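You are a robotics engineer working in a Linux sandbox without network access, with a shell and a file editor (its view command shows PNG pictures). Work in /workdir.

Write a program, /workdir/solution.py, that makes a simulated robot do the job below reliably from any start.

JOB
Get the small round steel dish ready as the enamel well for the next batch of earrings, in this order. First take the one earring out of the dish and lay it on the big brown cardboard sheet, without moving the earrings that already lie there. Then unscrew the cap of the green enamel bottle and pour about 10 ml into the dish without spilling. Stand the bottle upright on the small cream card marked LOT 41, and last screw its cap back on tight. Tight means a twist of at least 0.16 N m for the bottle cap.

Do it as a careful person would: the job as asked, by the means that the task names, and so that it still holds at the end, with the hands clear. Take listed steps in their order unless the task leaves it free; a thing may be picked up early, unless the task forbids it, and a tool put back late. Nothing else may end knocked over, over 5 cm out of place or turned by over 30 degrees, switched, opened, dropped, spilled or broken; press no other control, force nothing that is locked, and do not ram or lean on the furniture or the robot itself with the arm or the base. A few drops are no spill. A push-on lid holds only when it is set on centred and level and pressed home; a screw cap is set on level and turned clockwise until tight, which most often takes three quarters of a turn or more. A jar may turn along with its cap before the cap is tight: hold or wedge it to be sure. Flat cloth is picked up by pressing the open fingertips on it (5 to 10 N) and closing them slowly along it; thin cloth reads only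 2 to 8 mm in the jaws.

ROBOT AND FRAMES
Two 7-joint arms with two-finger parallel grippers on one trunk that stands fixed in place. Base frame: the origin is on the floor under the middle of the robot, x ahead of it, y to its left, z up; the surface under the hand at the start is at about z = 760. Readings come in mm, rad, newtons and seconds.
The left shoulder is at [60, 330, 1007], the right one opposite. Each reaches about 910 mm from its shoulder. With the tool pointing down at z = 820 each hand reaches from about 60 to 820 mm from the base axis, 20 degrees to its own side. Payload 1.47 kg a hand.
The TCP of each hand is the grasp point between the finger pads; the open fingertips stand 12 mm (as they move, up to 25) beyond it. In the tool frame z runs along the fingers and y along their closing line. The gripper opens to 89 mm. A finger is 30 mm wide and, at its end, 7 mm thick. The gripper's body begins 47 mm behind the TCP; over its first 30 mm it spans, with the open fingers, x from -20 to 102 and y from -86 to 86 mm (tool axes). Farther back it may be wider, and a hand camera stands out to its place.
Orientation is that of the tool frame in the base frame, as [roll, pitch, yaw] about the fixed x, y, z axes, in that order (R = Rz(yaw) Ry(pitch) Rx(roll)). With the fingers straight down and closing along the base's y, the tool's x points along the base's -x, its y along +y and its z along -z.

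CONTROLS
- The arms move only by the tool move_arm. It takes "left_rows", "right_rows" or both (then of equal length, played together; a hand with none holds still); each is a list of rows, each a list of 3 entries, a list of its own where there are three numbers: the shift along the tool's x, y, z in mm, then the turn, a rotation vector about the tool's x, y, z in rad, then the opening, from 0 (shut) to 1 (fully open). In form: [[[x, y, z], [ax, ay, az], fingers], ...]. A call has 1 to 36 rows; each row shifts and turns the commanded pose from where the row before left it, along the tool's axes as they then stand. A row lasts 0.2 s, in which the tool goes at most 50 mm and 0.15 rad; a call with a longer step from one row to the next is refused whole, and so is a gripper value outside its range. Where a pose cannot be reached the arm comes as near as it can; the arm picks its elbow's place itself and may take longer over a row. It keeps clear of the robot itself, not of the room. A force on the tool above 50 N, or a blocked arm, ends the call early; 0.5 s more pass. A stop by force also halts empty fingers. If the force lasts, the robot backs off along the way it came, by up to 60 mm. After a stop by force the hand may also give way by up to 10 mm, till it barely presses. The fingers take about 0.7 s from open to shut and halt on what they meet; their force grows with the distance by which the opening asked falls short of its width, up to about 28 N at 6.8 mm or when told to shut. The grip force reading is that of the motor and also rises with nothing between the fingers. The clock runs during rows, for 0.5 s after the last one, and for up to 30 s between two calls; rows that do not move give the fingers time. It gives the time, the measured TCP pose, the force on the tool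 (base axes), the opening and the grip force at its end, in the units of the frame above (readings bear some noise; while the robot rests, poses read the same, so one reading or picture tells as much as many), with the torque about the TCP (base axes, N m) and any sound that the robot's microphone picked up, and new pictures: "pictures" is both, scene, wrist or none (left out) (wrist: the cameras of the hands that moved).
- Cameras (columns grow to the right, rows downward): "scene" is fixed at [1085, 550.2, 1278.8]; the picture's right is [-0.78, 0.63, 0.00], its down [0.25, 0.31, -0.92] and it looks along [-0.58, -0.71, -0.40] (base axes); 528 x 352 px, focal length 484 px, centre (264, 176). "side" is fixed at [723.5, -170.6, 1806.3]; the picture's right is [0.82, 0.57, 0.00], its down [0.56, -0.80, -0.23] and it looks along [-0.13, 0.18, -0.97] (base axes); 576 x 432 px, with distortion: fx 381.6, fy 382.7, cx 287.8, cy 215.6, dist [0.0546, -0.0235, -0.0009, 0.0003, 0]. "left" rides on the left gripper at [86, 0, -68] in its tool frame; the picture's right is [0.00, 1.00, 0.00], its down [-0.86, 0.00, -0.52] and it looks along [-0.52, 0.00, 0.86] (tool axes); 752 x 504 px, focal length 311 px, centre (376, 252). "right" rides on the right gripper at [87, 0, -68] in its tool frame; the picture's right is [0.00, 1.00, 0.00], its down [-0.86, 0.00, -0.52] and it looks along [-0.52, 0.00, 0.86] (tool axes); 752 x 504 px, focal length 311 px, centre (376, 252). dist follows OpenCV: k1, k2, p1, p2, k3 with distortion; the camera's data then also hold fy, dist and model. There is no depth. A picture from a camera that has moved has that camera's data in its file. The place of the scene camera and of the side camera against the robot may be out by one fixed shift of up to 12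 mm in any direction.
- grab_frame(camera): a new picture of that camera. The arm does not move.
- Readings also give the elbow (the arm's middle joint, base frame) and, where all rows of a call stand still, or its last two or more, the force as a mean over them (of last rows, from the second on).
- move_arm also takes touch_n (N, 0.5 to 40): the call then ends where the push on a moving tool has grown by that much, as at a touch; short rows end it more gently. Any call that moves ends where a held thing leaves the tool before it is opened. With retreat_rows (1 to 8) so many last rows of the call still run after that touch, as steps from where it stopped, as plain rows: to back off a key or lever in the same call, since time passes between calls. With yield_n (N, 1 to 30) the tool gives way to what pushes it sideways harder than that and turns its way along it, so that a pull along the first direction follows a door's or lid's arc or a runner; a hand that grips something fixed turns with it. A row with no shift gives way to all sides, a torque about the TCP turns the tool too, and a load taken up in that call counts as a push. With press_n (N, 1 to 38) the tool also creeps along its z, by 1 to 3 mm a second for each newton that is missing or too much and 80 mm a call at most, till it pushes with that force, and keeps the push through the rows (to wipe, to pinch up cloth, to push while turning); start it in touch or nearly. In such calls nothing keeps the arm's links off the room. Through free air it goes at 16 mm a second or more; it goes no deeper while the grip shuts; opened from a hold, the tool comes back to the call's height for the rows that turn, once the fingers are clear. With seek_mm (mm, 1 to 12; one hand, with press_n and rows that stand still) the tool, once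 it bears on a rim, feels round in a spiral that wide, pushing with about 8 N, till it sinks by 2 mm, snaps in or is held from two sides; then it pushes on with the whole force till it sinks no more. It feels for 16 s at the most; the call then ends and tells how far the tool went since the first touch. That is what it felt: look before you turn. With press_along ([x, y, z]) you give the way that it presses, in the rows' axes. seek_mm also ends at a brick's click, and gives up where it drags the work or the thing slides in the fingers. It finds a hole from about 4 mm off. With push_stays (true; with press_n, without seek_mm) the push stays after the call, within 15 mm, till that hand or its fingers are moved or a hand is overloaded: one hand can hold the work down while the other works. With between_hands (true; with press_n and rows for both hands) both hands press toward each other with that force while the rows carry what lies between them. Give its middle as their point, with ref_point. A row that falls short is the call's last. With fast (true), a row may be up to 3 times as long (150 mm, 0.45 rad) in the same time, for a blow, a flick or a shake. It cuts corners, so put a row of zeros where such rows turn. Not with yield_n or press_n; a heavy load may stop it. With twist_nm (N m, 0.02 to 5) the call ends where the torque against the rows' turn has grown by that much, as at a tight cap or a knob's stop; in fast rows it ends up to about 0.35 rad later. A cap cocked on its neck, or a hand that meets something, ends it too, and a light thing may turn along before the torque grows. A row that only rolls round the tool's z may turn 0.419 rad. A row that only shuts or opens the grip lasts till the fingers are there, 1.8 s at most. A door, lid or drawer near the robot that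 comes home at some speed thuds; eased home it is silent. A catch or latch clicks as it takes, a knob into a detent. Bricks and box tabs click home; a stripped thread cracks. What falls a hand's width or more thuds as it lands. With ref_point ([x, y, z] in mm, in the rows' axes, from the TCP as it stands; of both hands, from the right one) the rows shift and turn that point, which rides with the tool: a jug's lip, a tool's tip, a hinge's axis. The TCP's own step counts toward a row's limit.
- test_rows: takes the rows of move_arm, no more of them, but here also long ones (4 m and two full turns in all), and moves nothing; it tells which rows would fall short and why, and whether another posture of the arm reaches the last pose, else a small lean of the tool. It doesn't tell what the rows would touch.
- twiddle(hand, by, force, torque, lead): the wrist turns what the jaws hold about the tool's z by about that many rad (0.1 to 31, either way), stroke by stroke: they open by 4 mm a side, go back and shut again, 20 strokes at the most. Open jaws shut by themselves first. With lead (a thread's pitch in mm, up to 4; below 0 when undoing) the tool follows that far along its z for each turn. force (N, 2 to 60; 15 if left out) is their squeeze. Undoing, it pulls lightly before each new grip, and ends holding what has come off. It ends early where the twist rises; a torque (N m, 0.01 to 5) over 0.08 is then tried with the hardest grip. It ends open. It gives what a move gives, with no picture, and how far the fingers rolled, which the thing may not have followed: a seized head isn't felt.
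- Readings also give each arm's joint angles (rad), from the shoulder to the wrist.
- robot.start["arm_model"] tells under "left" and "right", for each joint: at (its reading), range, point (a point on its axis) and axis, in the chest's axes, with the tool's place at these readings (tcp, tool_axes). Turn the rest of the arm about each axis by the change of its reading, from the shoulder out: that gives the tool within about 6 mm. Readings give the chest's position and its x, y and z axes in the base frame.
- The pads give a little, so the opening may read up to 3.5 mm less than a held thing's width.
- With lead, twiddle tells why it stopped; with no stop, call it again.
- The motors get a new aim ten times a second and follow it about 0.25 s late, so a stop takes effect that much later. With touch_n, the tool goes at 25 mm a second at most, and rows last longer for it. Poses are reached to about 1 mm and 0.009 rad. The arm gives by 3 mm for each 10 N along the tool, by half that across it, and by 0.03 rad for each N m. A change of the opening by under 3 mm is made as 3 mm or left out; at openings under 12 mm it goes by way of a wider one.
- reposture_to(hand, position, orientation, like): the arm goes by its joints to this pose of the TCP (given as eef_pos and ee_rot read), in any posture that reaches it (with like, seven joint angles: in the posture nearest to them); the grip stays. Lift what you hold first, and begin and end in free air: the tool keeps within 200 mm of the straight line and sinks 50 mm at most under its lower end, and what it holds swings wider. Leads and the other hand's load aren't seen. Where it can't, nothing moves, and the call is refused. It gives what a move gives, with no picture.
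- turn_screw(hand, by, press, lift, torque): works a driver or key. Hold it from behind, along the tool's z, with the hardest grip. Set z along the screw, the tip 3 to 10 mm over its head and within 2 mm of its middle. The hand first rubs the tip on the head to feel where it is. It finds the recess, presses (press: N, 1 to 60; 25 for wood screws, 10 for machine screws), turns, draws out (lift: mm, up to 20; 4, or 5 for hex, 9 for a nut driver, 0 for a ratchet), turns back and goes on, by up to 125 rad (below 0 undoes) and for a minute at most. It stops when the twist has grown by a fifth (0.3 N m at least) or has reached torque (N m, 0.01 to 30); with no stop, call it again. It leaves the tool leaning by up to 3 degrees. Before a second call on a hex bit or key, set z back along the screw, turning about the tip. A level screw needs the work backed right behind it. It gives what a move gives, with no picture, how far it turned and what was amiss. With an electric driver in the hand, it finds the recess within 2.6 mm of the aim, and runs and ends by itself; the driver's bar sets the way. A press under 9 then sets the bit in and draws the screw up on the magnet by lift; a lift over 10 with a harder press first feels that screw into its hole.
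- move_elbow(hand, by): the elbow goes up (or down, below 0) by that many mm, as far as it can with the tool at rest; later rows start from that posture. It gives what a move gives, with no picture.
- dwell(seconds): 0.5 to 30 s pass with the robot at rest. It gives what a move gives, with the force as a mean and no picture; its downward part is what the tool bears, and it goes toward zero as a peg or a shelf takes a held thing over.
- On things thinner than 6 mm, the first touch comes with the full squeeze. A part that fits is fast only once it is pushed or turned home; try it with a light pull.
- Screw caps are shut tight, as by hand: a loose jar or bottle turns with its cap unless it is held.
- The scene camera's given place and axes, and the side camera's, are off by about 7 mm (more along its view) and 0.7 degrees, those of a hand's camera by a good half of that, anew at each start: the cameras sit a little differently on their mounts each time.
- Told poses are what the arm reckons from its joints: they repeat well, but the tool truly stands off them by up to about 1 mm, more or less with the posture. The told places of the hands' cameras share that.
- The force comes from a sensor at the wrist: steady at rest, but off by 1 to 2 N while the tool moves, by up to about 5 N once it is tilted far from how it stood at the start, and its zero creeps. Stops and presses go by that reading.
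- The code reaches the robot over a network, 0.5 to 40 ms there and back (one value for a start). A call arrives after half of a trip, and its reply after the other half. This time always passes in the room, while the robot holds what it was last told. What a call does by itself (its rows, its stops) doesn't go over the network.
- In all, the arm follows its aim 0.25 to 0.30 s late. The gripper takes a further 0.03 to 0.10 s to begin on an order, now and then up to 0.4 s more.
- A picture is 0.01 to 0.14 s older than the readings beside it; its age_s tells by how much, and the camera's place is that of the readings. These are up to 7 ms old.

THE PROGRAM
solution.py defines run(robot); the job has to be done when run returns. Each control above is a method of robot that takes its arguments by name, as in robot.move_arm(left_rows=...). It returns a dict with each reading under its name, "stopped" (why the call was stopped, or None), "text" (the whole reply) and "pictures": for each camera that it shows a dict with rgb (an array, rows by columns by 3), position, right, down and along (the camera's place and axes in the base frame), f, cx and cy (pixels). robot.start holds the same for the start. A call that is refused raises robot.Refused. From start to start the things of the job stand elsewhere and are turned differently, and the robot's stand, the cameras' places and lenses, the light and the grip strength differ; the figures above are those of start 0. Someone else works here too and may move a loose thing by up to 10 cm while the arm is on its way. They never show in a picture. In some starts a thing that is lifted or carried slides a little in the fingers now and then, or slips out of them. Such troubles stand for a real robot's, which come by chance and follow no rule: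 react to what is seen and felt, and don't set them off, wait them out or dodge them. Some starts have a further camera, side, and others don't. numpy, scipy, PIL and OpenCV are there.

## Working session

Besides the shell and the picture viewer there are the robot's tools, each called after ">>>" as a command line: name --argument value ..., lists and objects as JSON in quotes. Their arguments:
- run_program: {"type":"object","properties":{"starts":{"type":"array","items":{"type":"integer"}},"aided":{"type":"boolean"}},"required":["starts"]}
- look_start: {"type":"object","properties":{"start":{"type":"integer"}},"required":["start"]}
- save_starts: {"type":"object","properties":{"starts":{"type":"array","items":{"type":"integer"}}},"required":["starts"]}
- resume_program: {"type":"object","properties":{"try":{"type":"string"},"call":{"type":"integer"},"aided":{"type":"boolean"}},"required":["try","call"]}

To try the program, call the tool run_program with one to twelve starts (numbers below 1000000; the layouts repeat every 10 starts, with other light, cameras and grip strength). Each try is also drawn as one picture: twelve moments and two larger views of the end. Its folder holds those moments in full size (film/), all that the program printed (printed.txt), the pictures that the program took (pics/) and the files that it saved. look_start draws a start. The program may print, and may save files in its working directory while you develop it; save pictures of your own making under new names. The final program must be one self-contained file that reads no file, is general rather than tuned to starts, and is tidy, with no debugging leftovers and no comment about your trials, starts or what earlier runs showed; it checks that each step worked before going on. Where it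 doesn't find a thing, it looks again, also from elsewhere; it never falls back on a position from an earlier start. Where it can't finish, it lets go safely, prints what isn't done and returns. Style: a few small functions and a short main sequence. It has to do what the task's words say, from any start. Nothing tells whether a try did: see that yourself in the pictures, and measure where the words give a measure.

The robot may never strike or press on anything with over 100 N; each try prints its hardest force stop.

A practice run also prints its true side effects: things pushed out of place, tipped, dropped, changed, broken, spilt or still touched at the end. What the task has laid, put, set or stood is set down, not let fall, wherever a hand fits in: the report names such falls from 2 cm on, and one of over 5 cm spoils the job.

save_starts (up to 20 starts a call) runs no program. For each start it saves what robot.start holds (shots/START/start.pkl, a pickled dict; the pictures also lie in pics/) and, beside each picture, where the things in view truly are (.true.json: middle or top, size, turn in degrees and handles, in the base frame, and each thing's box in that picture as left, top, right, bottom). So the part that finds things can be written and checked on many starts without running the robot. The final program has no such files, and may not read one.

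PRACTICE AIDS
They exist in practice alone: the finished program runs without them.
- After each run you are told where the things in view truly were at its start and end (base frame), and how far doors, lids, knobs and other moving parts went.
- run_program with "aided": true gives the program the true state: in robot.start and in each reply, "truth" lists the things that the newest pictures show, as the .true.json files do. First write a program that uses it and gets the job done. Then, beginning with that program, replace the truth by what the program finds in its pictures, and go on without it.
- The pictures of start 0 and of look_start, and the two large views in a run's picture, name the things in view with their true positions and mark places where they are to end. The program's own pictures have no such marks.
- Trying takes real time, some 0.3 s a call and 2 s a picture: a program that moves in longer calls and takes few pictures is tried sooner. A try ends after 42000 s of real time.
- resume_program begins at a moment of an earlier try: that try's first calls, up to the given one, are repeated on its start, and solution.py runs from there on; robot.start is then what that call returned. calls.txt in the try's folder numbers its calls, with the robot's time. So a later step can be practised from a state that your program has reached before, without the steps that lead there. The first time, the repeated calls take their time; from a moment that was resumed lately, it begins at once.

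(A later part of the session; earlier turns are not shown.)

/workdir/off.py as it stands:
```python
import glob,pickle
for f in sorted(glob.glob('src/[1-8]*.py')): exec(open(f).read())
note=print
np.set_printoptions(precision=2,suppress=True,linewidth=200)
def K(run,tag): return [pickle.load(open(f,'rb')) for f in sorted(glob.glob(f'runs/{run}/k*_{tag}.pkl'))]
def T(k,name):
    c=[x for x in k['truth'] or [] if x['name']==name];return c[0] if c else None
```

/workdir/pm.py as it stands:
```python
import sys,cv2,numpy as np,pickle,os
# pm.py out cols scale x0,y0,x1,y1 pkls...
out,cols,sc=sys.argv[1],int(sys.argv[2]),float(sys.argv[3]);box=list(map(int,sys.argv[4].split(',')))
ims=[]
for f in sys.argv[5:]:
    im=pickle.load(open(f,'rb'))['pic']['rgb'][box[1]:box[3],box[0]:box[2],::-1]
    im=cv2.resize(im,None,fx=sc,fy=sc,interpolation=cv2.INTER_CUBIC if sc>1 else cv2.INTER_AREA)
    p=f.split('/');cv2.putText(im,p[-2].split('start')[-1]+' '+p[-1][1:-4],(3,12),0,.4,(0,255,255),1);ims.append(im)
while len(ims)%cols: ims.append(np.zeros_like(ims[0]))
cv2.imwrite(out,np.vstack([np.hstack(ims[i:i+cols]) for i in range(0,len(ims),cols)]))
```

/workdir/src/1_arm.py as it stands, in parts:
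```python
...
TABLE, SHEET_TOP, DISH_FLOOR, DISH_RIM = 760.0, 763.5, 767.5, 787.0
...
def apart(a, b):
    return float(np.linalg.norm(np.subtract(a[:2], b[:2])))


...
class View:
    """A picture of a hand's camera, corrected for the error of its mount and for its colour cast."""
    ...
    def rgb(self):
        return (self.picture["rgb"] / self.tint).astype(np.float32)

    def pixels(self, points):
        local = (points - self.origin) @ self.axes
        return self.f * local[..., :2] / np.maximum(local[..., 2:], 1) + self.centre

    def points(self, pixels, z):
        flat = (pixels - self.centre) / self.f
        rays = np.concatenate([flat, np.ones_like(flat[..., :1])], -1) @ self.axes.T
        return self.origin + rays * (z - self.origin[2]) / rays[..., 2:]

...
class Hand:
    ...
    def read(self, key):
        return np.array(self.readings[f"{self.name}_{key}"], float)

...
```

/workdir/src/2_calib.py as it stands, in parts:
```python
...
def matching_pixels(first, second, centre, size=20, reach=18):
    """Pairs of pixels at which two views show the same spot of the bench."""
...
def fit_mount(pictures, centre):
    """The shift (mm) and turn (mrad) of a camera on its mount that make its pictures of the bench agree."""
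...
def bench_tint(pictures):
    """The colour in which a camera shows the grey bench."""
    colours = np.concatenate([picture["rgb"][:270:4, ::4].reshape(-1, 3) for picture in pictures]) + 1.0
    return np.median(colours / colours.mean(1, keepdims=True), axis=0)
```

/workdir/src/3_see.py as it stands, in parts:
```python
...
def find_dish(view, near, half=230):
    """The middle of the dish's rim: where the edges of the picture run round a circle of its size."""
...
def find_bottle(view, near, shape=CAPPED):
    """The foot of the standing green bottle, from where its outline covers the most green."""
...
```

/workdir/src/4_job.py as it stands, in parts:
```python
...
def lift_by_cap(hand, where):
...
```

```bash
cd /workdir
f(){ sed -n "/$2/,\$p" runs/013_start$1/log.txt | grep -v "pic " | sed 's/carry_earring\///; s/Mz [-0-9.]*//; s/; the commanded.*//' | cut -c1-170 | head -$3; }
echo "## 21"; f 21 "pinch_earring.grip" 16; echo "## 25"; f 25 "pinch_earring.grip" 26;  echo "## 27"; f 27 "== move_earring" 40; echo "## 23"; f 23 "== open_bottle" 14
```

```text
## 21
  40.0 r pinch_earring/grip at [640.1, -61.6, 795.7] [176.0, -1.0] gap 0>5.7 F [-0.5, -0.7, 8.6]  {'press_n': 4} 
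  41.2 r pinch_earring/rise go [640.0, -62.0, 840.0, 176.0, -1.0] SHORT err [-1.9, -0.3, -5.7] 0.5 gap 0>5.7 F [0.0, 0.2, -0.1]   
  44.4 r lay_earring/locate go [761.0, -105.0, 953.0, 90.0, 15.0] err [1.0, 0.9, 1.1] 0.4 gap 0>5.7 F [0.1, 0.3, 0.2]   
     TRUE green earring (758.0, -165.0, 842.0, -4.0, 47)
     TRUE steel dish (642.0, -56.0, 774.0, 90.0, 0)
      spot [ 766.  -117.   763.5] 59.0
  45.9 r lay_earring go [766.0, -117.0, 835.0, 90.0, 0.0] SHORT err [-3.6, -26.3, 14.8] 7.5 gap 0>5.7 F [0.0, -0.1, 0.5]   
!! TROUBLE carry_earring the right hand cannot reach [ 766. -117.  835.]
  47.0 r lay_earring/locate go [766.0, -109.0, 953.0, 90.0, 15.0] err [-0.6, 0.8, -0.4] 0.3 gap 0>5.7 F [0.2, -0.1, -0.1]   
     TRUE green earring (762.0, -169.0, 841.0, -4.0, 47)
      spot [ 765.  -118.   763.5] 59.0
  48.1 r lay_earring go [765.0, -118.0, 835.0, 90.0, 0.0] SHORT err [-0.9, -32.5, 16.7] 8.3 gap 0>5.7 F [0.2, -0.1, -0.1]   
!! TROUBLE carry_earring the right hand cannot reach [ 765. -118.  835.]
  49.3 r lay_earring/locate go [765.0, -110.0, 953.0, 90.0, 15.0] err [0.2, 0.3, -0.5] 0.3 gap 0>5.7 F [0.1, 0.2, 0.0]   
      spot [ 765.  -118.   763.5] 59.0
  50.7 r lay_earring go [765.0, -118.0, 835.0, 90.0, 0.0] SHORT err [-1.1, -28.4, 14.9] 7.3 gap 0>5.7 F [0.0, 0.2, -0.2]   
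## 25
  40.5 r pinch_earring/grip at [590.1, -111.7, 792.3] [180.0, 0.0] gap 0>6.1 F [0.3, -0.1, 3.6]  {'press_n': 4} 
  41.6 r pinch_earring/rise go [590.0, -112.0, 840.0, 180.0, 0.0] err [-1.3, 0.2, -2.3] 0.2 gap 0>6.1 F [0.1, -0.2, -0.2]   
  44.8 r lay_earring/locate go [714.0, -156.0, 953.0, 90.0, 15.0] err [0.7, 0.6, -0.1] 0.1 gap 0>0.0 F [0.0, 0.3, 0.1]   STOP  the held thing left the tool
!! TROUBLE carry_earring stopped in row 13 (right hand): the held thing left the tool
  46.3 r look_at_earring/locate go [590.0, -99.0, 915.0, 90.0, 15.0] err [-0.8, -0.3, -0.4] 0.1 gap 24>24.1 F [-0.1, -0.4, 0.2]   
     TRUE green earring (720.0, -283.0, 765.0, 54.0, 166)
     TRUE steel dish (591.0, -103.0, 774.0, 90.0, 0)
      stone [ 530. -231.  770.] 0.03
  48.0 r look_at_earring/locate go [590.0, -94.0, 1045.0, 90.0, 15.0] err [1.1, -0.2, 0.8] 0.1 gap 24>24.1 F [0.1, -0.1, 0.1]   
      stone [625.5 -77.5 770. ] 0.04
  49.6 r look_at_earring/locate go [506.0, -3.0, 1085.0, 65.0, 15.0] err [-0.9, -0.3, 0.2] 0.2 gap 24>24.1 F [-0.1, 0.0, 0.1]   
      stone [502.5 -38.5 770. ] 0.04
  51.7 r look_at_earring/locate go [677.0, -2.0, 1085.0, 105.0, 15.0] err [0.5, 0.1, -1.7] 0.4 gap 24>24.1 F [0.1, -0.6, -0.5]   
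      stone [ 526. -211.  770.] 0.03
  53.9 r look_at_earring/locate go [686.0, -183.0, 1085.0, 65.0, 15.0] err [0.3, 0.1, -0.4] 0.3 gap 24>24.1 F [0.2, -0.1, 0.1]   
      stone [483. -56. 770.] 0.03
  55.8 r look_at_earring/locate go [497.0, -182.0, 1085.0, 105.0, 15.0] err [-0.1, -0.7, 0.3] 0.2 gap 24>24.1 F [0.0, -0.1, -0.1]   
      stone [502. -54. 770.] 0.04
!! TROUBLE carry_earring the earring is not to be seen
  58.8 r look_at_earring/locate go [590.0, -99.0, 915.0, 90.0, 15.0] err [0.3, -0.3, -0.2] 0.4 gap 24>24.1 F [0.0, -0.1, -0.1]   
      stone [ 644.  -221.5  770. ] 0.03
  60.4 r look_at_earring/locate go [590.0, -94.0, 1045.0, 90.0, 15.0] err [-1.4, -0.1, 0.0] 0.4 gap 24>24.1 F [0.0, -0.2, -0.4]   
      stone [481.  -53.5 770. ] 0.03
  62.7 r look_at_earring/locate go [506.0, -3.0, 1085.0, 65.0, 15.0] err [0.2, 0.1, -0.9] 0.4 gap 24>24.1 F [0.0, -0.3, 0.0]   
      stone [ 498. -186.  770.] 0.05
  64.6 r look_at_earring/locate go [677.0, -2.0, 1085.0, 105.0, 15.0] err [-0.4, 1.0, 1.9] 0.1 gap 24>24.1 F [-0.1, 0.7, 1.7]   
## 27
===== move_earring
  27.9 r move_earring/locate go [638.0, -51.0, 1007.0, 90.0, 15.0] err [-0.6, 0.3, -1.0] 0.3 gap 24>23.7 F [0.2, -0.5, -0.6]   
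      dish [640. -61. 787.] 0.78
  29.3 r look_at_earring/locate go [640.0, -55.0, 915.0, 90.0, 15.0] err [-0.1, -0.2, 0.5] 0.2 gap 24>23.7 F [0.4, -0.2, -0.7]   
      stone [642.5 -55.  770. ] 0.31
  30.1 r look_at_earring go [642.0, -49.0, 915.0, 90.0, 15.0] err [-0.9, -0.1, 0.0] 0.3 gap 24>23.7 F [0.5, 0.0, -0.1]   
      dish [639.5 -60.  787. ] 0.67
      stone [641. -55. 770.] 0.31
      earring 356 1 17.6
  30.9 r pinch_earring/rise go [642.0, -115.0, 835.0, 90.0, 15.0] err [1.0, 0.2, -0.1] 0.2 gap 24>23.7 F [0.3, 0.2, -0.8]   
  33.9 r pinch_earring go [639.0, -60.0, 832.0, 176.0, 0.0] err [-0.7, 0.2, 0.2] 0.4 gap 24>23.7 F [-0.2, -0.1, -0.3]   
      stone [641.5 -55.  770. ] 0.28
  35.8 r pinch_earring go [639.0, -60.0, 799.0, 176.0, -0.0] err [-0.2, -0.1, -0.8] 0.3 gap 24>23.7 F [0.0, 0.1, -0.2]  {'touch_n': 2.5} 
  37.8 r pinch_earring/touch_down go [639.0, -60.0, 784.0, 176.0, -0.0] err [1.1, 0.5, 7.8] 0.2 gap 24>23.7 F [0.0, -0.1, -0.1]  {'touch_n': 1.5} STOP  the force on the t
  39.0 r pinch_earring at [640.9, -59.4, 791.8] [176.0, -0.0] gap 24>23.7 F [-1.4, -0.6, 5.3]  {'press_n': 4} 
  40.1 r pinch_earring/grip at [642.3, -59.9, 795.6] [176.0, -1.0] gap 0>5.8 F [0.1, -0.3, 7.2]  {'press_n': 4} 
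  41.3 r pinch_earring/rise go [642.0, -60.0, 840.0, 176.0, -1.0] SHORT err [-2.6, -0.2, -5.9] 0.4 gap 0>5.8 F [0.2, 0.0, 0.0]   
  43.2 r lay_earring/locate go [763.0, -106.0, 953.0, 90.0, 15.0] err [-49.2, 33.4, -15.0] 41.4 gap 0>0.0 F [0.1, 0.2, -0.4]   STOP  the held thing left the tool
!! TROUBLE carry_earring stopped in row 7 (right hand): the held thing left the tool
  45.1 r look_at_earring/locate go [642.0, -49.0, 915.0, 90.0, 15.0] err [0.0, -0.1, 0.1] 0.3 gap 24>24.0 F [-0.3, 0.3, -0.7]   
     TRUE green earring (712.0, -42.0, 762.0, -110.0, 166)
     TRUE steel dish (641.0, -55.0, 774.0, 90.0, 0)
      stone [706.5 -46.5 770. ] 0.32
  46.2 r look_at_earring go [706.0, -40.0, 915.0, 90.0, 15.0] err [-0.1, 0.3, -0.5] 0.2 gap 24>24.0 F [0.4, 0.4, -0.4]   
      dish [642.5 -54.5 787. ] 0.41
      stone [711.  -48.  762.5] 0.33
      earring 164 -1 18.0
  47.1 r pinch_earring/rise go [706.0, -106.0, 835.0, 90.0, 15.0] err [-0.1, -0.7, 0.3] 0.4 gap 24>24.0 F [-0.1, -0.1, -0.7]   
  49.8 r pinch_earring go [711.0, -43.0, 832.0, 164.0, 0.0] err [-0.0, 0.2, -0.3] 0.2 gap 24>24.0 F [-0.5, 0.2, -0.5]   
      stone [711.  -48.5 762.5] 0.28
  52.2 r pinch_earring go [711.0, -43.0, 791.0, 164.0, 0.0] err [0.2, -0.1, 0.1] 0.2 gap 24>24.0 F [-0.3, -0.2, -0.1]  {'touch_n': 2.5} 
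  53.6 r pinch_earring/touch_down go [712.0, -43.0, 777.0, 164.0, 0.0] err [0.4, 0.2, 10.4] 0.2 gap 24>24.0 F [-0.2, -0.1, 0.0]  {'touch_n': 1.5} STOP  the force on the t
  54.8 r pinch_earring at [712.3, -42.3, 787.5] [164.0, 0.0] gap 24>24.0 F [-1.4, -0.7, 4.3]  {'press_n': 4} 
  55.7 r pinch_earring/grip at [712.7, -43.3, 787.3] [164.0, -0.0] gap 0>3.2 F [-0.9, -1.8, 3.6]  {'press_n': 4} 
  56.5 r pinch_earring/rise go [713.0, -43.0, 840.0, 164.0, -0.0] err [-0.3, 0.6, -50.7] 0.3 gap 0>0.0 F [-0.3, 0.1, 2.3]   STOP  the force on the tool passed its limit a
!! TROUBLE carry_earring stopped in row 2 (right hand): the force on the tool passed its limit at 50 N (the readings are from after the stop)
  57.8 r look_at_earring/rise go [712.0, -43.0, 835.0, 164.0, -0.0] err [-0.2, -0.4, -1.3] 0.1 gap 24>24.0 F [0.1, -0.1, 0.0]   
  60.5 r look_at_earring/locate go [706.0, -40.0, 915.0, 90.0, 15.0] err [-0.6, 0.3, 0.1] 0.3 gap 24>24.0 F [-0.2, 0.7, -0.4]   
     TRUE green earring (715.0, -30.0, 762.0, -106.0, 166)
     TRUE cardboard sheet (808.0, -177.0, 762.0, 88.0, 0)
## 23
===== open_bottle
  66.2 l lift_by_cap/locate go [779.0, 209.0, 1062.0, 350.0, 39.0] err [1.0, -0.6, 1.0] 0.3 gap 42>41.6 F [-1.2, 0.8, -0.6]   
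      bottle [874.8 191.4] 0.95 0.0
  67.8 l fetch_bottle/lift_by_cap go [840.0, 197.0, 904.0, 350.0, 39.0] err [-0.5, 1.3, -0.1] 0.4 gap 42>41.6 F [-0.8, 0.6, -0.8]   
      bottle [875.3 191.8] 0.97 0.0
  68.9 l fetch_bottle/lift_by_cap go [862.0, 194.0, 871.0, 350.0, 39.0] err [-0.4, -0.4, -0.0] 0.2 gap 42>41.6 F [-1.4, 0.6, -1.5]   
      bottle [876.3 190.4] 0.42 0.0
  70.1 l fetch_bottle/lift_by_cap go [829.0, 199.0, 912.0, 350.0, 39.0] err [-0.1, 0.0, -0.3] 0.2 gap 42>41.6 F [-1.2, 0.4, -1.3]   
!! TROUBLE fetch_bottle the green bottle has moved
  71.0 l lift_by_cap/rise go [829.0, 199.0, 930.0, 350.0, 39.0] err [0.6, -0.1, -0.2] 0.3 gap 42>41.6 F [-1.5, 0.5, -1.1]   
  72.2 l lift_by_cap/locate go [780.0, 208.0, 1061.0, 350.0, 39.0] err [-0.3, -0.5, -0.6] 0.2 gap 42>41.6 F [-0.8, 0.8, -0.6]   
      bottle [874.9 191.8] 0.95 0.0
  73.8 l fetch_bottle/lift_by_cap go [841.0, 198.0, 904.0, 350.0, 39.0] err [-0.1, 0.0, 1.1] 0.2 gap 42>41.6 F [-1.2, 0.4, -0.2]   
      bottle [874.8 191.5] 0.97 0.0
```

```bash
cd /workdir
ls runs/013_start23/ | grep lift | head -3; ls runs/013_start27 | tail -14 | head -12; grep -h "calib" runs/013_start2?/log.txt; python pm.py v/a.png 3 1 150,30,600,400 $(ls runs/013_start23/k*lift*.pkl | sed -n 2,3p) $(ls runs/013_start27/k*pinch*.pkl) $(ls runs/013_start27/k*look_at_earring*.pkl | sed -n 4p) $(ls runs/013_start21/k*lay*.pkl | sed -n 1p)
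```

```text
k016_lift_by_cap-locate.pkl
k017_fetch_bottle-lift_by_cap.pkl
k018_fetch_bottle-lift_by_cap.pkl
k011_look_at_earring-locate.pkl
k012_carry_earring-look_at_earring.pkl
k013_carry_earring-pinch_earring.pkl
k014_look_at_earring-locate.pkl
k015_carry_earring-look_at_earring.pkl
k016_look_at_earring-locate.pkl
k017_carry_earring-look_at_earring.pkl
k018_look_at_earring-locate.pkl
k019_carry_earring-look_at_earring.pkl
log.txt
pics
printed.txt
calib [ -0.9   2.7  15.2   5.5   9.8 -16.5] [95, 21, 100] med 0.38
calib [-4.2  2.4  8.8  7.3 -5.8  6.8] [79, 79, 114] med 0.21
calib [ -3.2  -0.7   6.6   0.    9.3 -26.4] [106, 31, 113] med 0.24
calib [-4.6 -2.2  2.3 10.   3.6 -5.5] [77, 85, 109] med 0.24
calib [ 0.9 -2.  11.1 -4.6  4.2 -8.3] [100, 18, 96] med 0.24
calib [-0.7 -0.5 -0.1 -5.6  4.6  2.7] [87, 81, 117] med 0.18
calib [ 3.1  1.2  3.   1.5  4.2 -7.5] [108, 31, 128] med 0.21
calib [ 7.5 -0.7 -0.8  2.1 -2.2 -9.3] [84, 84, 119] med 0.08
calib [ -4.   -1.5  11.1   1.7   1.1 -10.7] [103, 17, 100] med 0.26
calib [ 0.7  1.3  5.4 12.4  3.9  2.2] [78, 80, 114] med 0.19
calib [-3.   1.1  2.7 -1.2  7.   6.4] [108, 24, 112] med 0.36
calib [-1.3  2.5 10.4  5.3  3.6 -4.2] [83, 77, 106] med 0.36
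calib [ -1.4  -0.8   7.2  -7.4   7.9 -20.1] [100, 19, 109] med 0.35
calib [-2.4  1.2  8.5  3.   1.6  0. ] [82, 81, 114] med 0.14
calib [ -0.7   1.8   8.6   2.7  10.9 -18.7] [105, 32, 111] med 0.27
calib [ 2.4 -2.4 -2.1  2.7  6.  -1. ] [81, 94, 128] med 0.16
calib [ -2.3  -2.4   6.1   3.6   4.4 -16.1] [98, 16, 102] med 0.25
calib [ -1.3  -3.8   2.8   5.7   6.1 -23. ] [78, 82, 119] med 0.42
calib [  1.    1.8   5.8   3.2  -0.1 -17.8] [94, 20, 109] med 0.2
calib [-1.9 -4.  -9.5 -5.  -8.2 11.3] [73, 92, 131] med 0.42
```

View /workdir/v/a.png

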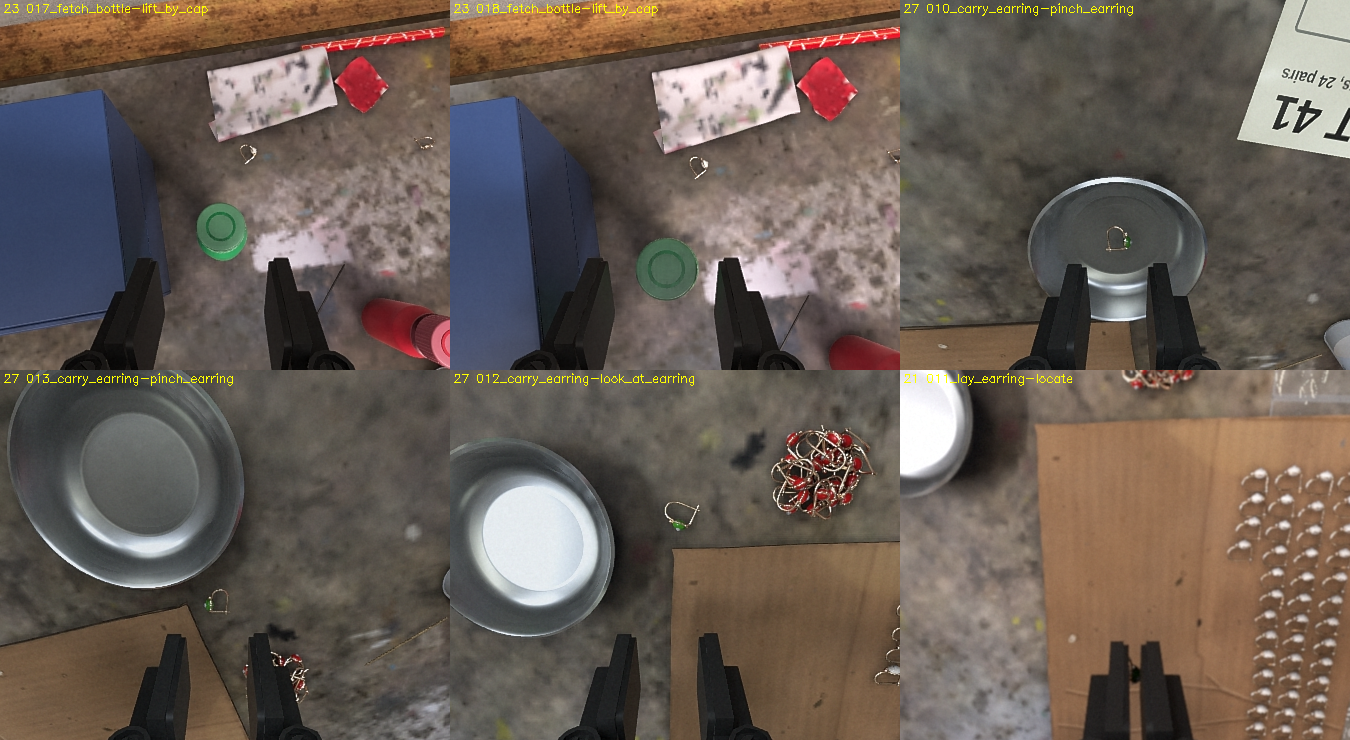

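```bash
cd /workdir; cat > t9.py <<'E'
exec(open('off.py').read())
note=lambda *a:None
def fit2(pictures,centre,own_s,prior,w):
    n=len(pictures);x=np.zeros(6*(n+1))
    spread=np.r_[prior,np.tile(own_s,n)]
    mk=lambda x:[View(p,x[:6]+o) for p,o in zip(pictures,x[6:].reshape(n,6))]
    for _ in range(2):
        views=mk(x)
        pairs={(i,j):matching_pixels(views[i],views[j],centre) for i in range(n) for j in range(i)}
        def misfit(x):
            views=mk(x)
            gaps=[views[j].pixels(views[i].points(p[:,0],TABLE))-p[:,1] for (i,j),p in pairs.items()]
            return np.r_[np.concatenate(gaps).ravel(),w*x/spread]
        x=least_squares(misfit,x,loss='soft_l1',f_scale=.5).x
    return x[:6]
res={}
for s in range(20,30):
    ks=[(f,pickle.load(open(f,'rb'))) for f in sorted(glob.glob(f'runs/013_start{s}/k*.pkl'))]
    for h,c,sl in(('left',[560,100,760.],slice(0,3)),('right',[560,-100,760.],slice(3,6))):
        pics=[k['pic'] for f,k in ks[sl]];tint=bench_tint(pics);c=np.array(c)
        M={'none':np.zeros(6),'old':fit_mount(pics,c),'n1':fit2(pics,c,[.6,.6,.6,1.5,1.5,1.5],[3,3,5,5,5,5],.5),'n2':fit2(pics,c,[.6,.6,.6,.5,.5,.5],[3,3,5,5,5,5],.5),'n3':fit2(pics,c,[.6,.6,.6,1.5,1.5,1.5],[3,3,5,5,5,5],1.5)}
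        if s<24: print(s,h,M['old'].round(1),M['n1'].round(1))
        for f,k in ks[6:]:
            if k['hand']!=h: continue
            tag=f.split('_',2)[2][5:-4] if 0 else f.split('/')[-1][5:-4]
            for m,mount in M.items():
                v=View(k['pic'],mount,tint)
                if tag in('fetch_bottle-lift_by_cap','unscrew-come_over_neck','open_bottle-hold_bottle'):
                    t=T(k,'green enamel bottle')
                    if not t or t['tilt']>3: continue
                    p=find_bottle(v,t['centre'])
                elif tag in('carry_earring-look_at_earring','carry_earring-pinch_earring'):
                    t=T(k,'steel dish')
                    if not t or apart(t['centre'],k['pic']['position'])>100: continue
                    p=find_dish(v,t['centre'],70)
                else: continue
                if p is not None: res.setdefault((tag,m),[]).append(p[:2]-t['centre'][:2])
for (tag,m),e in sorted(res.items()): e=np.array(e);print(tag,m,len(e),'mean',e.mean(0),'rms',np.sqrt((e**2).sum(1).mean()).round(2),'max',np.linalg.norm(e,axis=1).max().round(1))
k=pickle.load(open('runs/013_start23/k018_fetch_bottle-lift_by_cap.pkl','rb'));v=View(k['pic'],k['mount'],k['tint']);print(v.rgb[280:320:10,350:390:10].reshape(-1,3).round().tolist())
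E
time python t9.py
```

```text
20 left [ -0.9   2.7  15.2   5.5   9.8 -16.5] [ 0.4  1.3  5.9  1.1  6.5 -0.5]
20 right [-4.2  2.4  8.8  7.3 -5.8  6.8] [-4.8  1.   7.   3.3 -3.6 -2.3]
21 left [ -3.2  -0.7   6.6   0.    9.3 -26.4] [ -1.4  -1.5   1.5  -1.8   5.2 -13.2]
21 right [-4.6 -2.2  2.3 10.   3.6 -5.5] [-4.4 -3.4  0.6  5.4  2.2  1.3]
22 left [ 0.9 -2.  11.1 -4.6  4.2 -8.3] [ 1.5 -2.9  6.4 -6.9  3.1 -0.9]
22 right [-0.7 -0.5 -0.1 -5.6  4.6  2.7] [-1.1 -0.5 -0.  -5.5  5.4 -0.4]
23 left [ 3.1  1.2  3.   1.5  4.2 -7.5] [ 4.2  0.9  0.5  0.6  2.  -1. ]
23 right [ 7.5 -0.7 -0.8  2.1 -2.2 -9.3] [ 7.  -0.8 -0.2  2.3 -1.3 -7.9]
carry_earring-look_at_earring n1 14 mean [0.36 0.  ] rms 1.91 max 4.1
carry_earring-look_at_earring n2 14 mean [0.71 0.07] rms 2.41 max 4.5
carry_earring-look_at_earring n3 14 mean [ 0.5  -0.21] rms 1.56 max 3.0
carry_earring-look_at_earring none 14 mean [-0.14 -1.71] rms 4.04 max 7.3
carry_earring-look_at_earring old 14 mean [ 0.29 -0.29] rms 1.81 max 3.2
carry_earring-pinch_earring n1 10 mean [-0.4 -0.3] rms 1.76 max 2.2
carry_earring-pinch_earring n2 10 mean [-0.4 -0.2] rms 1.55 max 2.2
carry_earring-pinch_earring n3 11 mean [-0.18 -0.18] rms 1.35 max 2.2
carry_earring-pinch_earring none 10 mean [ 1.3 -0.4] rms 4.76 max 8.2
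carry_earring-pinch_earring old 10 mean [-0.3 -0.3] rms 1.41 max 2.2
fetch_bottle-lift_by_cap n1 18 mean [0.9  1.16] rms 1.72 max 2.7
fetch_bottle-lift_by_cap n2 18 mean [1.19 1.04] rms 1.82 max 3.1
fetch_bottle-lift_by_cap n3 18 mean [1.11 0.91] rms 1.68 max 2.8
fetch_bottle-lift_by_cap none 18 mean [0.64 2.67] rms 3.99 max 5.8
fetch_bottle-lift_by_cap old 18 mean [1.09 1.59] rms 2.2 max 3.4
open_bottle-hold_bottle n1 6 mean [-0.39  1.3 ] rms 1.51 max 1.9
open_bottle-hold_bottle n2 6 mean [-0.41  1.03] rms 1.27 max 1.6
open_bottle-hold_bottle n3 6 mean [-0.34  0.94] rms 1.18 max 1.5
open_bottle-hold_bottle none 6 mean [-0.4  -0.52] rms 2.28 max 2.7
open_bottle-hold_bottle old 6 mean [-0.43  0.65] rms 1.05 max 1.6
unscrew-come_over_neck n1 3 mean [-0.15  0.68] rms 1.68 max 2.4
unscrew-come_over_neck n2 3 mean [0.09 0.86] rms 1.64 max 2.5
unscrew-come_over_neck n3 3 mean [-0.26  0.65] rms 1.5 max 2.0
unscrew-come_over_neck none 3 mean [0.01 1.09] rms 3.05 max 4.8
unscrew-come_over_neck old 2 mean [-1.67  1.25] rms 2.22 max 2.2
[[70.0, 110.0, 97.0], [69.0, 113.0, 99.0], [60.0, 105.0, 89.0], [68.0, 106.0, 95.0], [40.0, 75.0, 62.0], [65.0, 100.0, 91.0], [69.0, 104.0, 96.0], [46.0, 89.0, 72.0], [46.0, 89.0, 74.0], [68.0, 105.0, 97.0], [69.0, 103.0, 96.0], [72.0, 108.0, 99.0], [64.0, 99.0, 91.0], [71.0, 103.0, 96.0], [72.0, 104.0, 99.0], [55.0, 89.0, 79.0]]
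real	1m1.099s
user	1m15.493s
sys	0m1.567s
```

```bash
cd /workdir; ls; cat build.sh; cat src/0_dev.py; cat src/1_arm.py
```

```text
__pycache__
build.sh
e1.py
e10.py
e11.py
e2.py
e3.py
e4.py
e5.py
e6.py
e7.py
e8.py
e9.py
kin.py
lib0.py
m0.pkl
mont.py
mounts.pkl
off.py
pics
pm.py
runs
shots
solution.py
src
start0
t1.py
t2.py
t3.py
t4.py
t5.py
t6.py
t7.py
t8.py
t9.py
truth.py
v
x3.py
#!/bin/sh
# dev build: build.sh [extra.py]
cat src/1_arm.py src/0_dev.py src/2_calib.py src/3_see.py src/4_job.py $1 > solution.py; python -m py_compile solution.py
import pickle,os,sys
def note(*a):
    with open('log.txt','a') as f: print(*a,file=f)
LAST={}
def _r(v,n=1): return np.round(np.array(v,float),n).tolist()
def _who():
    f=sys._getframe(2);names=[]
    while f and f.f_code.co_name!='run':
        if f.f_code.co_name not in('look','look_at','play','go','reach','persist','<lambda>','<listcomp>'): names.append(f.f_code.co_name)
        f=f.f_back
    return names
def aim(goal,p,R): LAST['aim']=(goal,p,R)
def log(h,rows,opt,reply):
    a=LAST.pop('aim',None);stop=reply['stopped'];who='/'.join(_who()[:2][::-1])
    snd=[l for l in reply['text'].split('\n') if 'sound' in l or 'heard' in l or 'went since' in l]
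    if a:
        goal,p,R=a;e=h.pos-p;ang=np.degrees(Rotation.from_matrix(R.T@h.axes).magnitude())
        s=f"go {_r(goal,0)} {'SHORT ' if (np.linalg.norm(e)>4 or ang>2) and not stop else ''}err {_r(e)} {ang:.1f}"
    else: s=f"at {_r(h.pos)} {_r(h.angles,0)}"
    note(f"  {h.readings['clock']} {h.name[0]} {who} {s} gap {h.gap}>{h.read('opening')} F {_r(h.read('wrist_force'))} Mz {h.read('moment')[2]}",opt or '',('STOP '+stop.split(':',1)[-1][:70]) if stop else '',*snd)
def keep(h,reply):
    LAST['n']=LAST.get('n',0)+1;LAST['truth']=reply.get('truth');tag='-'.join(_who()[:2][::-1])
    pic=reply['pictures'][h.name]
    pickle.dump(dict(pic=pic,truth=reply.get('truth'),pos=h.pos,axes=h.axes,mount=h.mount,tint=h.tint,hand=h.name,opening=h.read('opening'),clock=h.readings['clock'],taken=reply.get('taken')),open(f"k{LAST['n']:03d}_{tag}.pkl",'wb'))
    for t in reply.get('truth') or []:
        if t['name'] in('green earring','green enamel bottle','steel dish','lot card','cardboard sheet'):
            now=(*t['centre'],t['yaw'],t['tilt']);old=LAST.get(t['name'])
            if old is None or np.abs(np.subtract(old,now)).max()>2: note('     TRUE',t['name'],now);LAST[t['name']]=now
    note(f"    pic {LAST['n']} {tag} {reply.get('taken')}")
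"""Readies the steel dish as an enamel well: earring out, 10 ml in, bottle capped on its card.

Lengths are in mm and angles in degrees, in the base frame. A hand's attitude is (az, tilt):
the fingers lean by tilt from straight down toward the bearing az, with the camera on that side.
"""
import time
from functools import cached_property

import cv2
import numpy as np
from scipy.optimize import least_squares, minimize
from scipy.spatial.transform import Rotation

TABLE, SHEET_TOP, DISH_FLOOR, DISH_RIM = 760.0, 763.5, 767.5, 787.0
DISH_RADIUS = 41.3
CARD_SIDES = (90, 130)
BODY = ((0, 15.0), (2, 16.2), (60, 16.2), (73, 11.5))  # (height, radius) along the bottle
CAPPED = (BODY, ((75, 13.2), (95, 13.2)))
UNCAPPED = (BODY, ((75, 13.3), (77, 13.3)), ((75, 10.3), (92, 10.3)))
TIP = 25.3  # how far the nearly shut fingertips stand beyond the TCP
FULL_OPENING = 88.8
CAMERA = np.array([87.0, 0.0, -68.0])
UP = np.array([0.0, 0.0, 1.0])
STILL = (np.zeros(3), np.zeros(3))


class Trouble(Exception):
    """A step could not be finished."""


def attitude(az, tilt):
    return Rotation.from_euler("ZY", [az, -tilt], degrees=True).as_matrix() @ np.diag([1.0, -1, -1])


def heading(az):
    return np.array([np.cos(np.radians(az)), np.sin(np.radians(az)), 0.0])


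def at(xy, z):
    return np.array([xy[0], xy[1], z], float)


def apart(a, b):
    return float(np.linalg.norm(np.subtract(a[:2], b[:2])))


def grid(centre, half, cell):
    """Points of a level square, x along the columns and y along the rows."""
    steps = np.arange(-half, half + cell / 2, cell)
    x, y = np.meshgrid(steps, steps)
    return np.dstack([x, y, 0 * x]) + centre


def blur(image, sigma):
    return cv2.GaussianBlur(image, (0, 0), sigma)


class View:
    """A picture of a hand's camera, corrected for the error of its mount and for its colour cast."""

    def __init__(self, picture, mount=np.zeros(6), tint=np.ones(3)):
        self.picture, self.tint = picture, tint
        told = np.column_stack([picture[key] for key in ("right", "down", "along")])
        self.axes = told @ Rotation.from_rotvec(mount[3:] / 1000).as_matrix()
        self.origin = picture["position"] + told @ mount[:3]
        self.f, self.centre = picture["f"], np.array([picture["cx"], picture["cy"]]) - 0.5

    @cached_property
    def rgb(self):
        return (self.picture["rgb"] / self.tint).astype(np.float32)

    def pixels(self, points):
        local = (points - self.origin) @ self.axes
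        return self.f * local[..., :2] / np.maximum(local[..., 2:], 1) + self.centre

    def points(self, pixels, z):
        flat = (pixels - self.centre) / self.f
        rays = np.concatenate([flat, np.ones_like(flat[..., :1])], -1) @ self.axes.T
        return self.origin + rays * (z - self.origin[2]) / rays[..., 2:]

    def sample(self, points):
        """The colours seen at a grid of points."""
        return cv2.remap(self.rgb, self.pixels(points).astype(np.float32), None, cv2.INTER_LINEAR)


class Hand:
    """One arm with its gripper and its camera; both hands share the newest readings."""

    def __init__(self, robot, name, readings):
        self.robot, self.name, self.readings = robot, name, readings
        self.side, self.least_az = (1, 150) if name == "left" else (-1, -150)
        self.gap = FULL_OPENING
        self.mount, self.tint = np.zeros(6), np.ones(3)

    def read(self, key):
        return np.array(self.readings[f"{self.name}_{key}"], float)

    @property
    def pos(self):
        return self.read("eef_pos")

    @property
    def axes(self):
        return Rotation.from_euler("xyz", self.read("ee_rot")).as_matrix()

    @property
    def angles(self):
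        _, y, z = self.axes.T
        az = (np.degrees(np.arctan2(y[0], -y[1])) - self.least_az) % 360 + self.least_az
        return az, np.degrees(np.arctan2(z @ heading(az), -z[2]))

    def play(self, rows, **options):
        """Runs the rows. With options, tells whether they stopped the hand; without, a stop is trouble."""
        for i in range(0, len(rows), 36):
            part = [[list(map(float, shift)), list(map(float, turn)), self.gap / FULL_OPENING] for shift, turn in rows[i:i + 36]]
            reply = self.robot.move_arm(**{f"{self.name}_rows": part}, pictures="none", **options)
            self.readings.update(reply)
            log(self, rows, options, reply)
            if reply["stopped"] and not options:
                raise Trouble(reply["stopped"])
            if reply["stopped"]:
                return True
        return False

    def go(self, pos=None, az=None, tilt=None, point=np.zeros(3), step=35, turn=7.5, **options):
        """Moves a point of the tool (the TCP if none is given) in a line to pos."""
        p, R = self.pos, self.axes
        start = np.r_[p + R @ point, self.angles]
        goal = np.r_[start[:3] if pos is None else pos, start[3] if az is None else az, start[4] if tilt is None else tilt]
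        way = goal - start
        count = int(np.ceil(max(np.linalg.norm(way[:3]) / step, np.hypot(*way[3:]) / turn, 0.5)))
        rows = []
        for share in np.arange(1, count + 1) / count:
            here = start + share * way
            S = attitude(*here[3:])
            q = here[:3] - S @ point
            rows.append((R.T @ (q - p), Rotation.from_matrix(R.T @ S).as_rotvec()))
            p, R = q, S
        aim(goal, p, R)
        return self.play(rows, **options)

    def reach(self, pos, az=None, tilt=None, point=np.zeros(3), step=20):
        """A move that has to arrive."""
        self.go(pos, az, tilt, point, step)
        if np.linalg.norm(self.pos + self.axes @ point - pos) > 8:
            raise Trouble(f"the {self.name} hand cannot reach {np.round(pos)}")

    def touch_down(self, depth, force):
        """Sinks slowly by up to depth; tells whether it met something."""
        return self.go(self.pos - depth * UP, step=1.5, touch_n=force)

    def rise(self, z):
        if self.pos[2] < z:
            self.go(at(self.pos, z), step=20)

    def roll(self, angle, turn, **options):
        """Turns about the fingers' axis, clockwise as seen from the wrist."""
        count = int(np.ceil(abs(angle) / turn))
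        return self.play([(np.zeros(3), np.radians(angle / count) * UP)] * count, **options)

    def grip(self, gap, **options):
        self.gap = gap
        self.play([STILL], **options)
        return float(self.read("opening"))

    def reposture(self, pos, az, tilt, like):
        turn = Rotation.from_matrix(attitude(az, tilt)).as_euler("xyz")
        self.readings.update(self.robot.reposture_to(
            hand=self.name, position=list(map(float, pos)), orientation=list(map(float, turn)), like=like))

    def look(self):
        reply = self.robot.grab_frame(camera=self.name)
        keep(self, reply)
        return View(reply["pictures"][self.name], self.mount, self.tint)

    def look_at(self, target, az, tilt, distance):
        """Takes a picture with the target well clear of the fingers."""
        sight = attitude(az, tilt) @ [-0.3, 0, 0.954]
        self.go(target - distance * sight, az, tilt, point=CAMERA, step=30, turn=7)
        return self.look()
```

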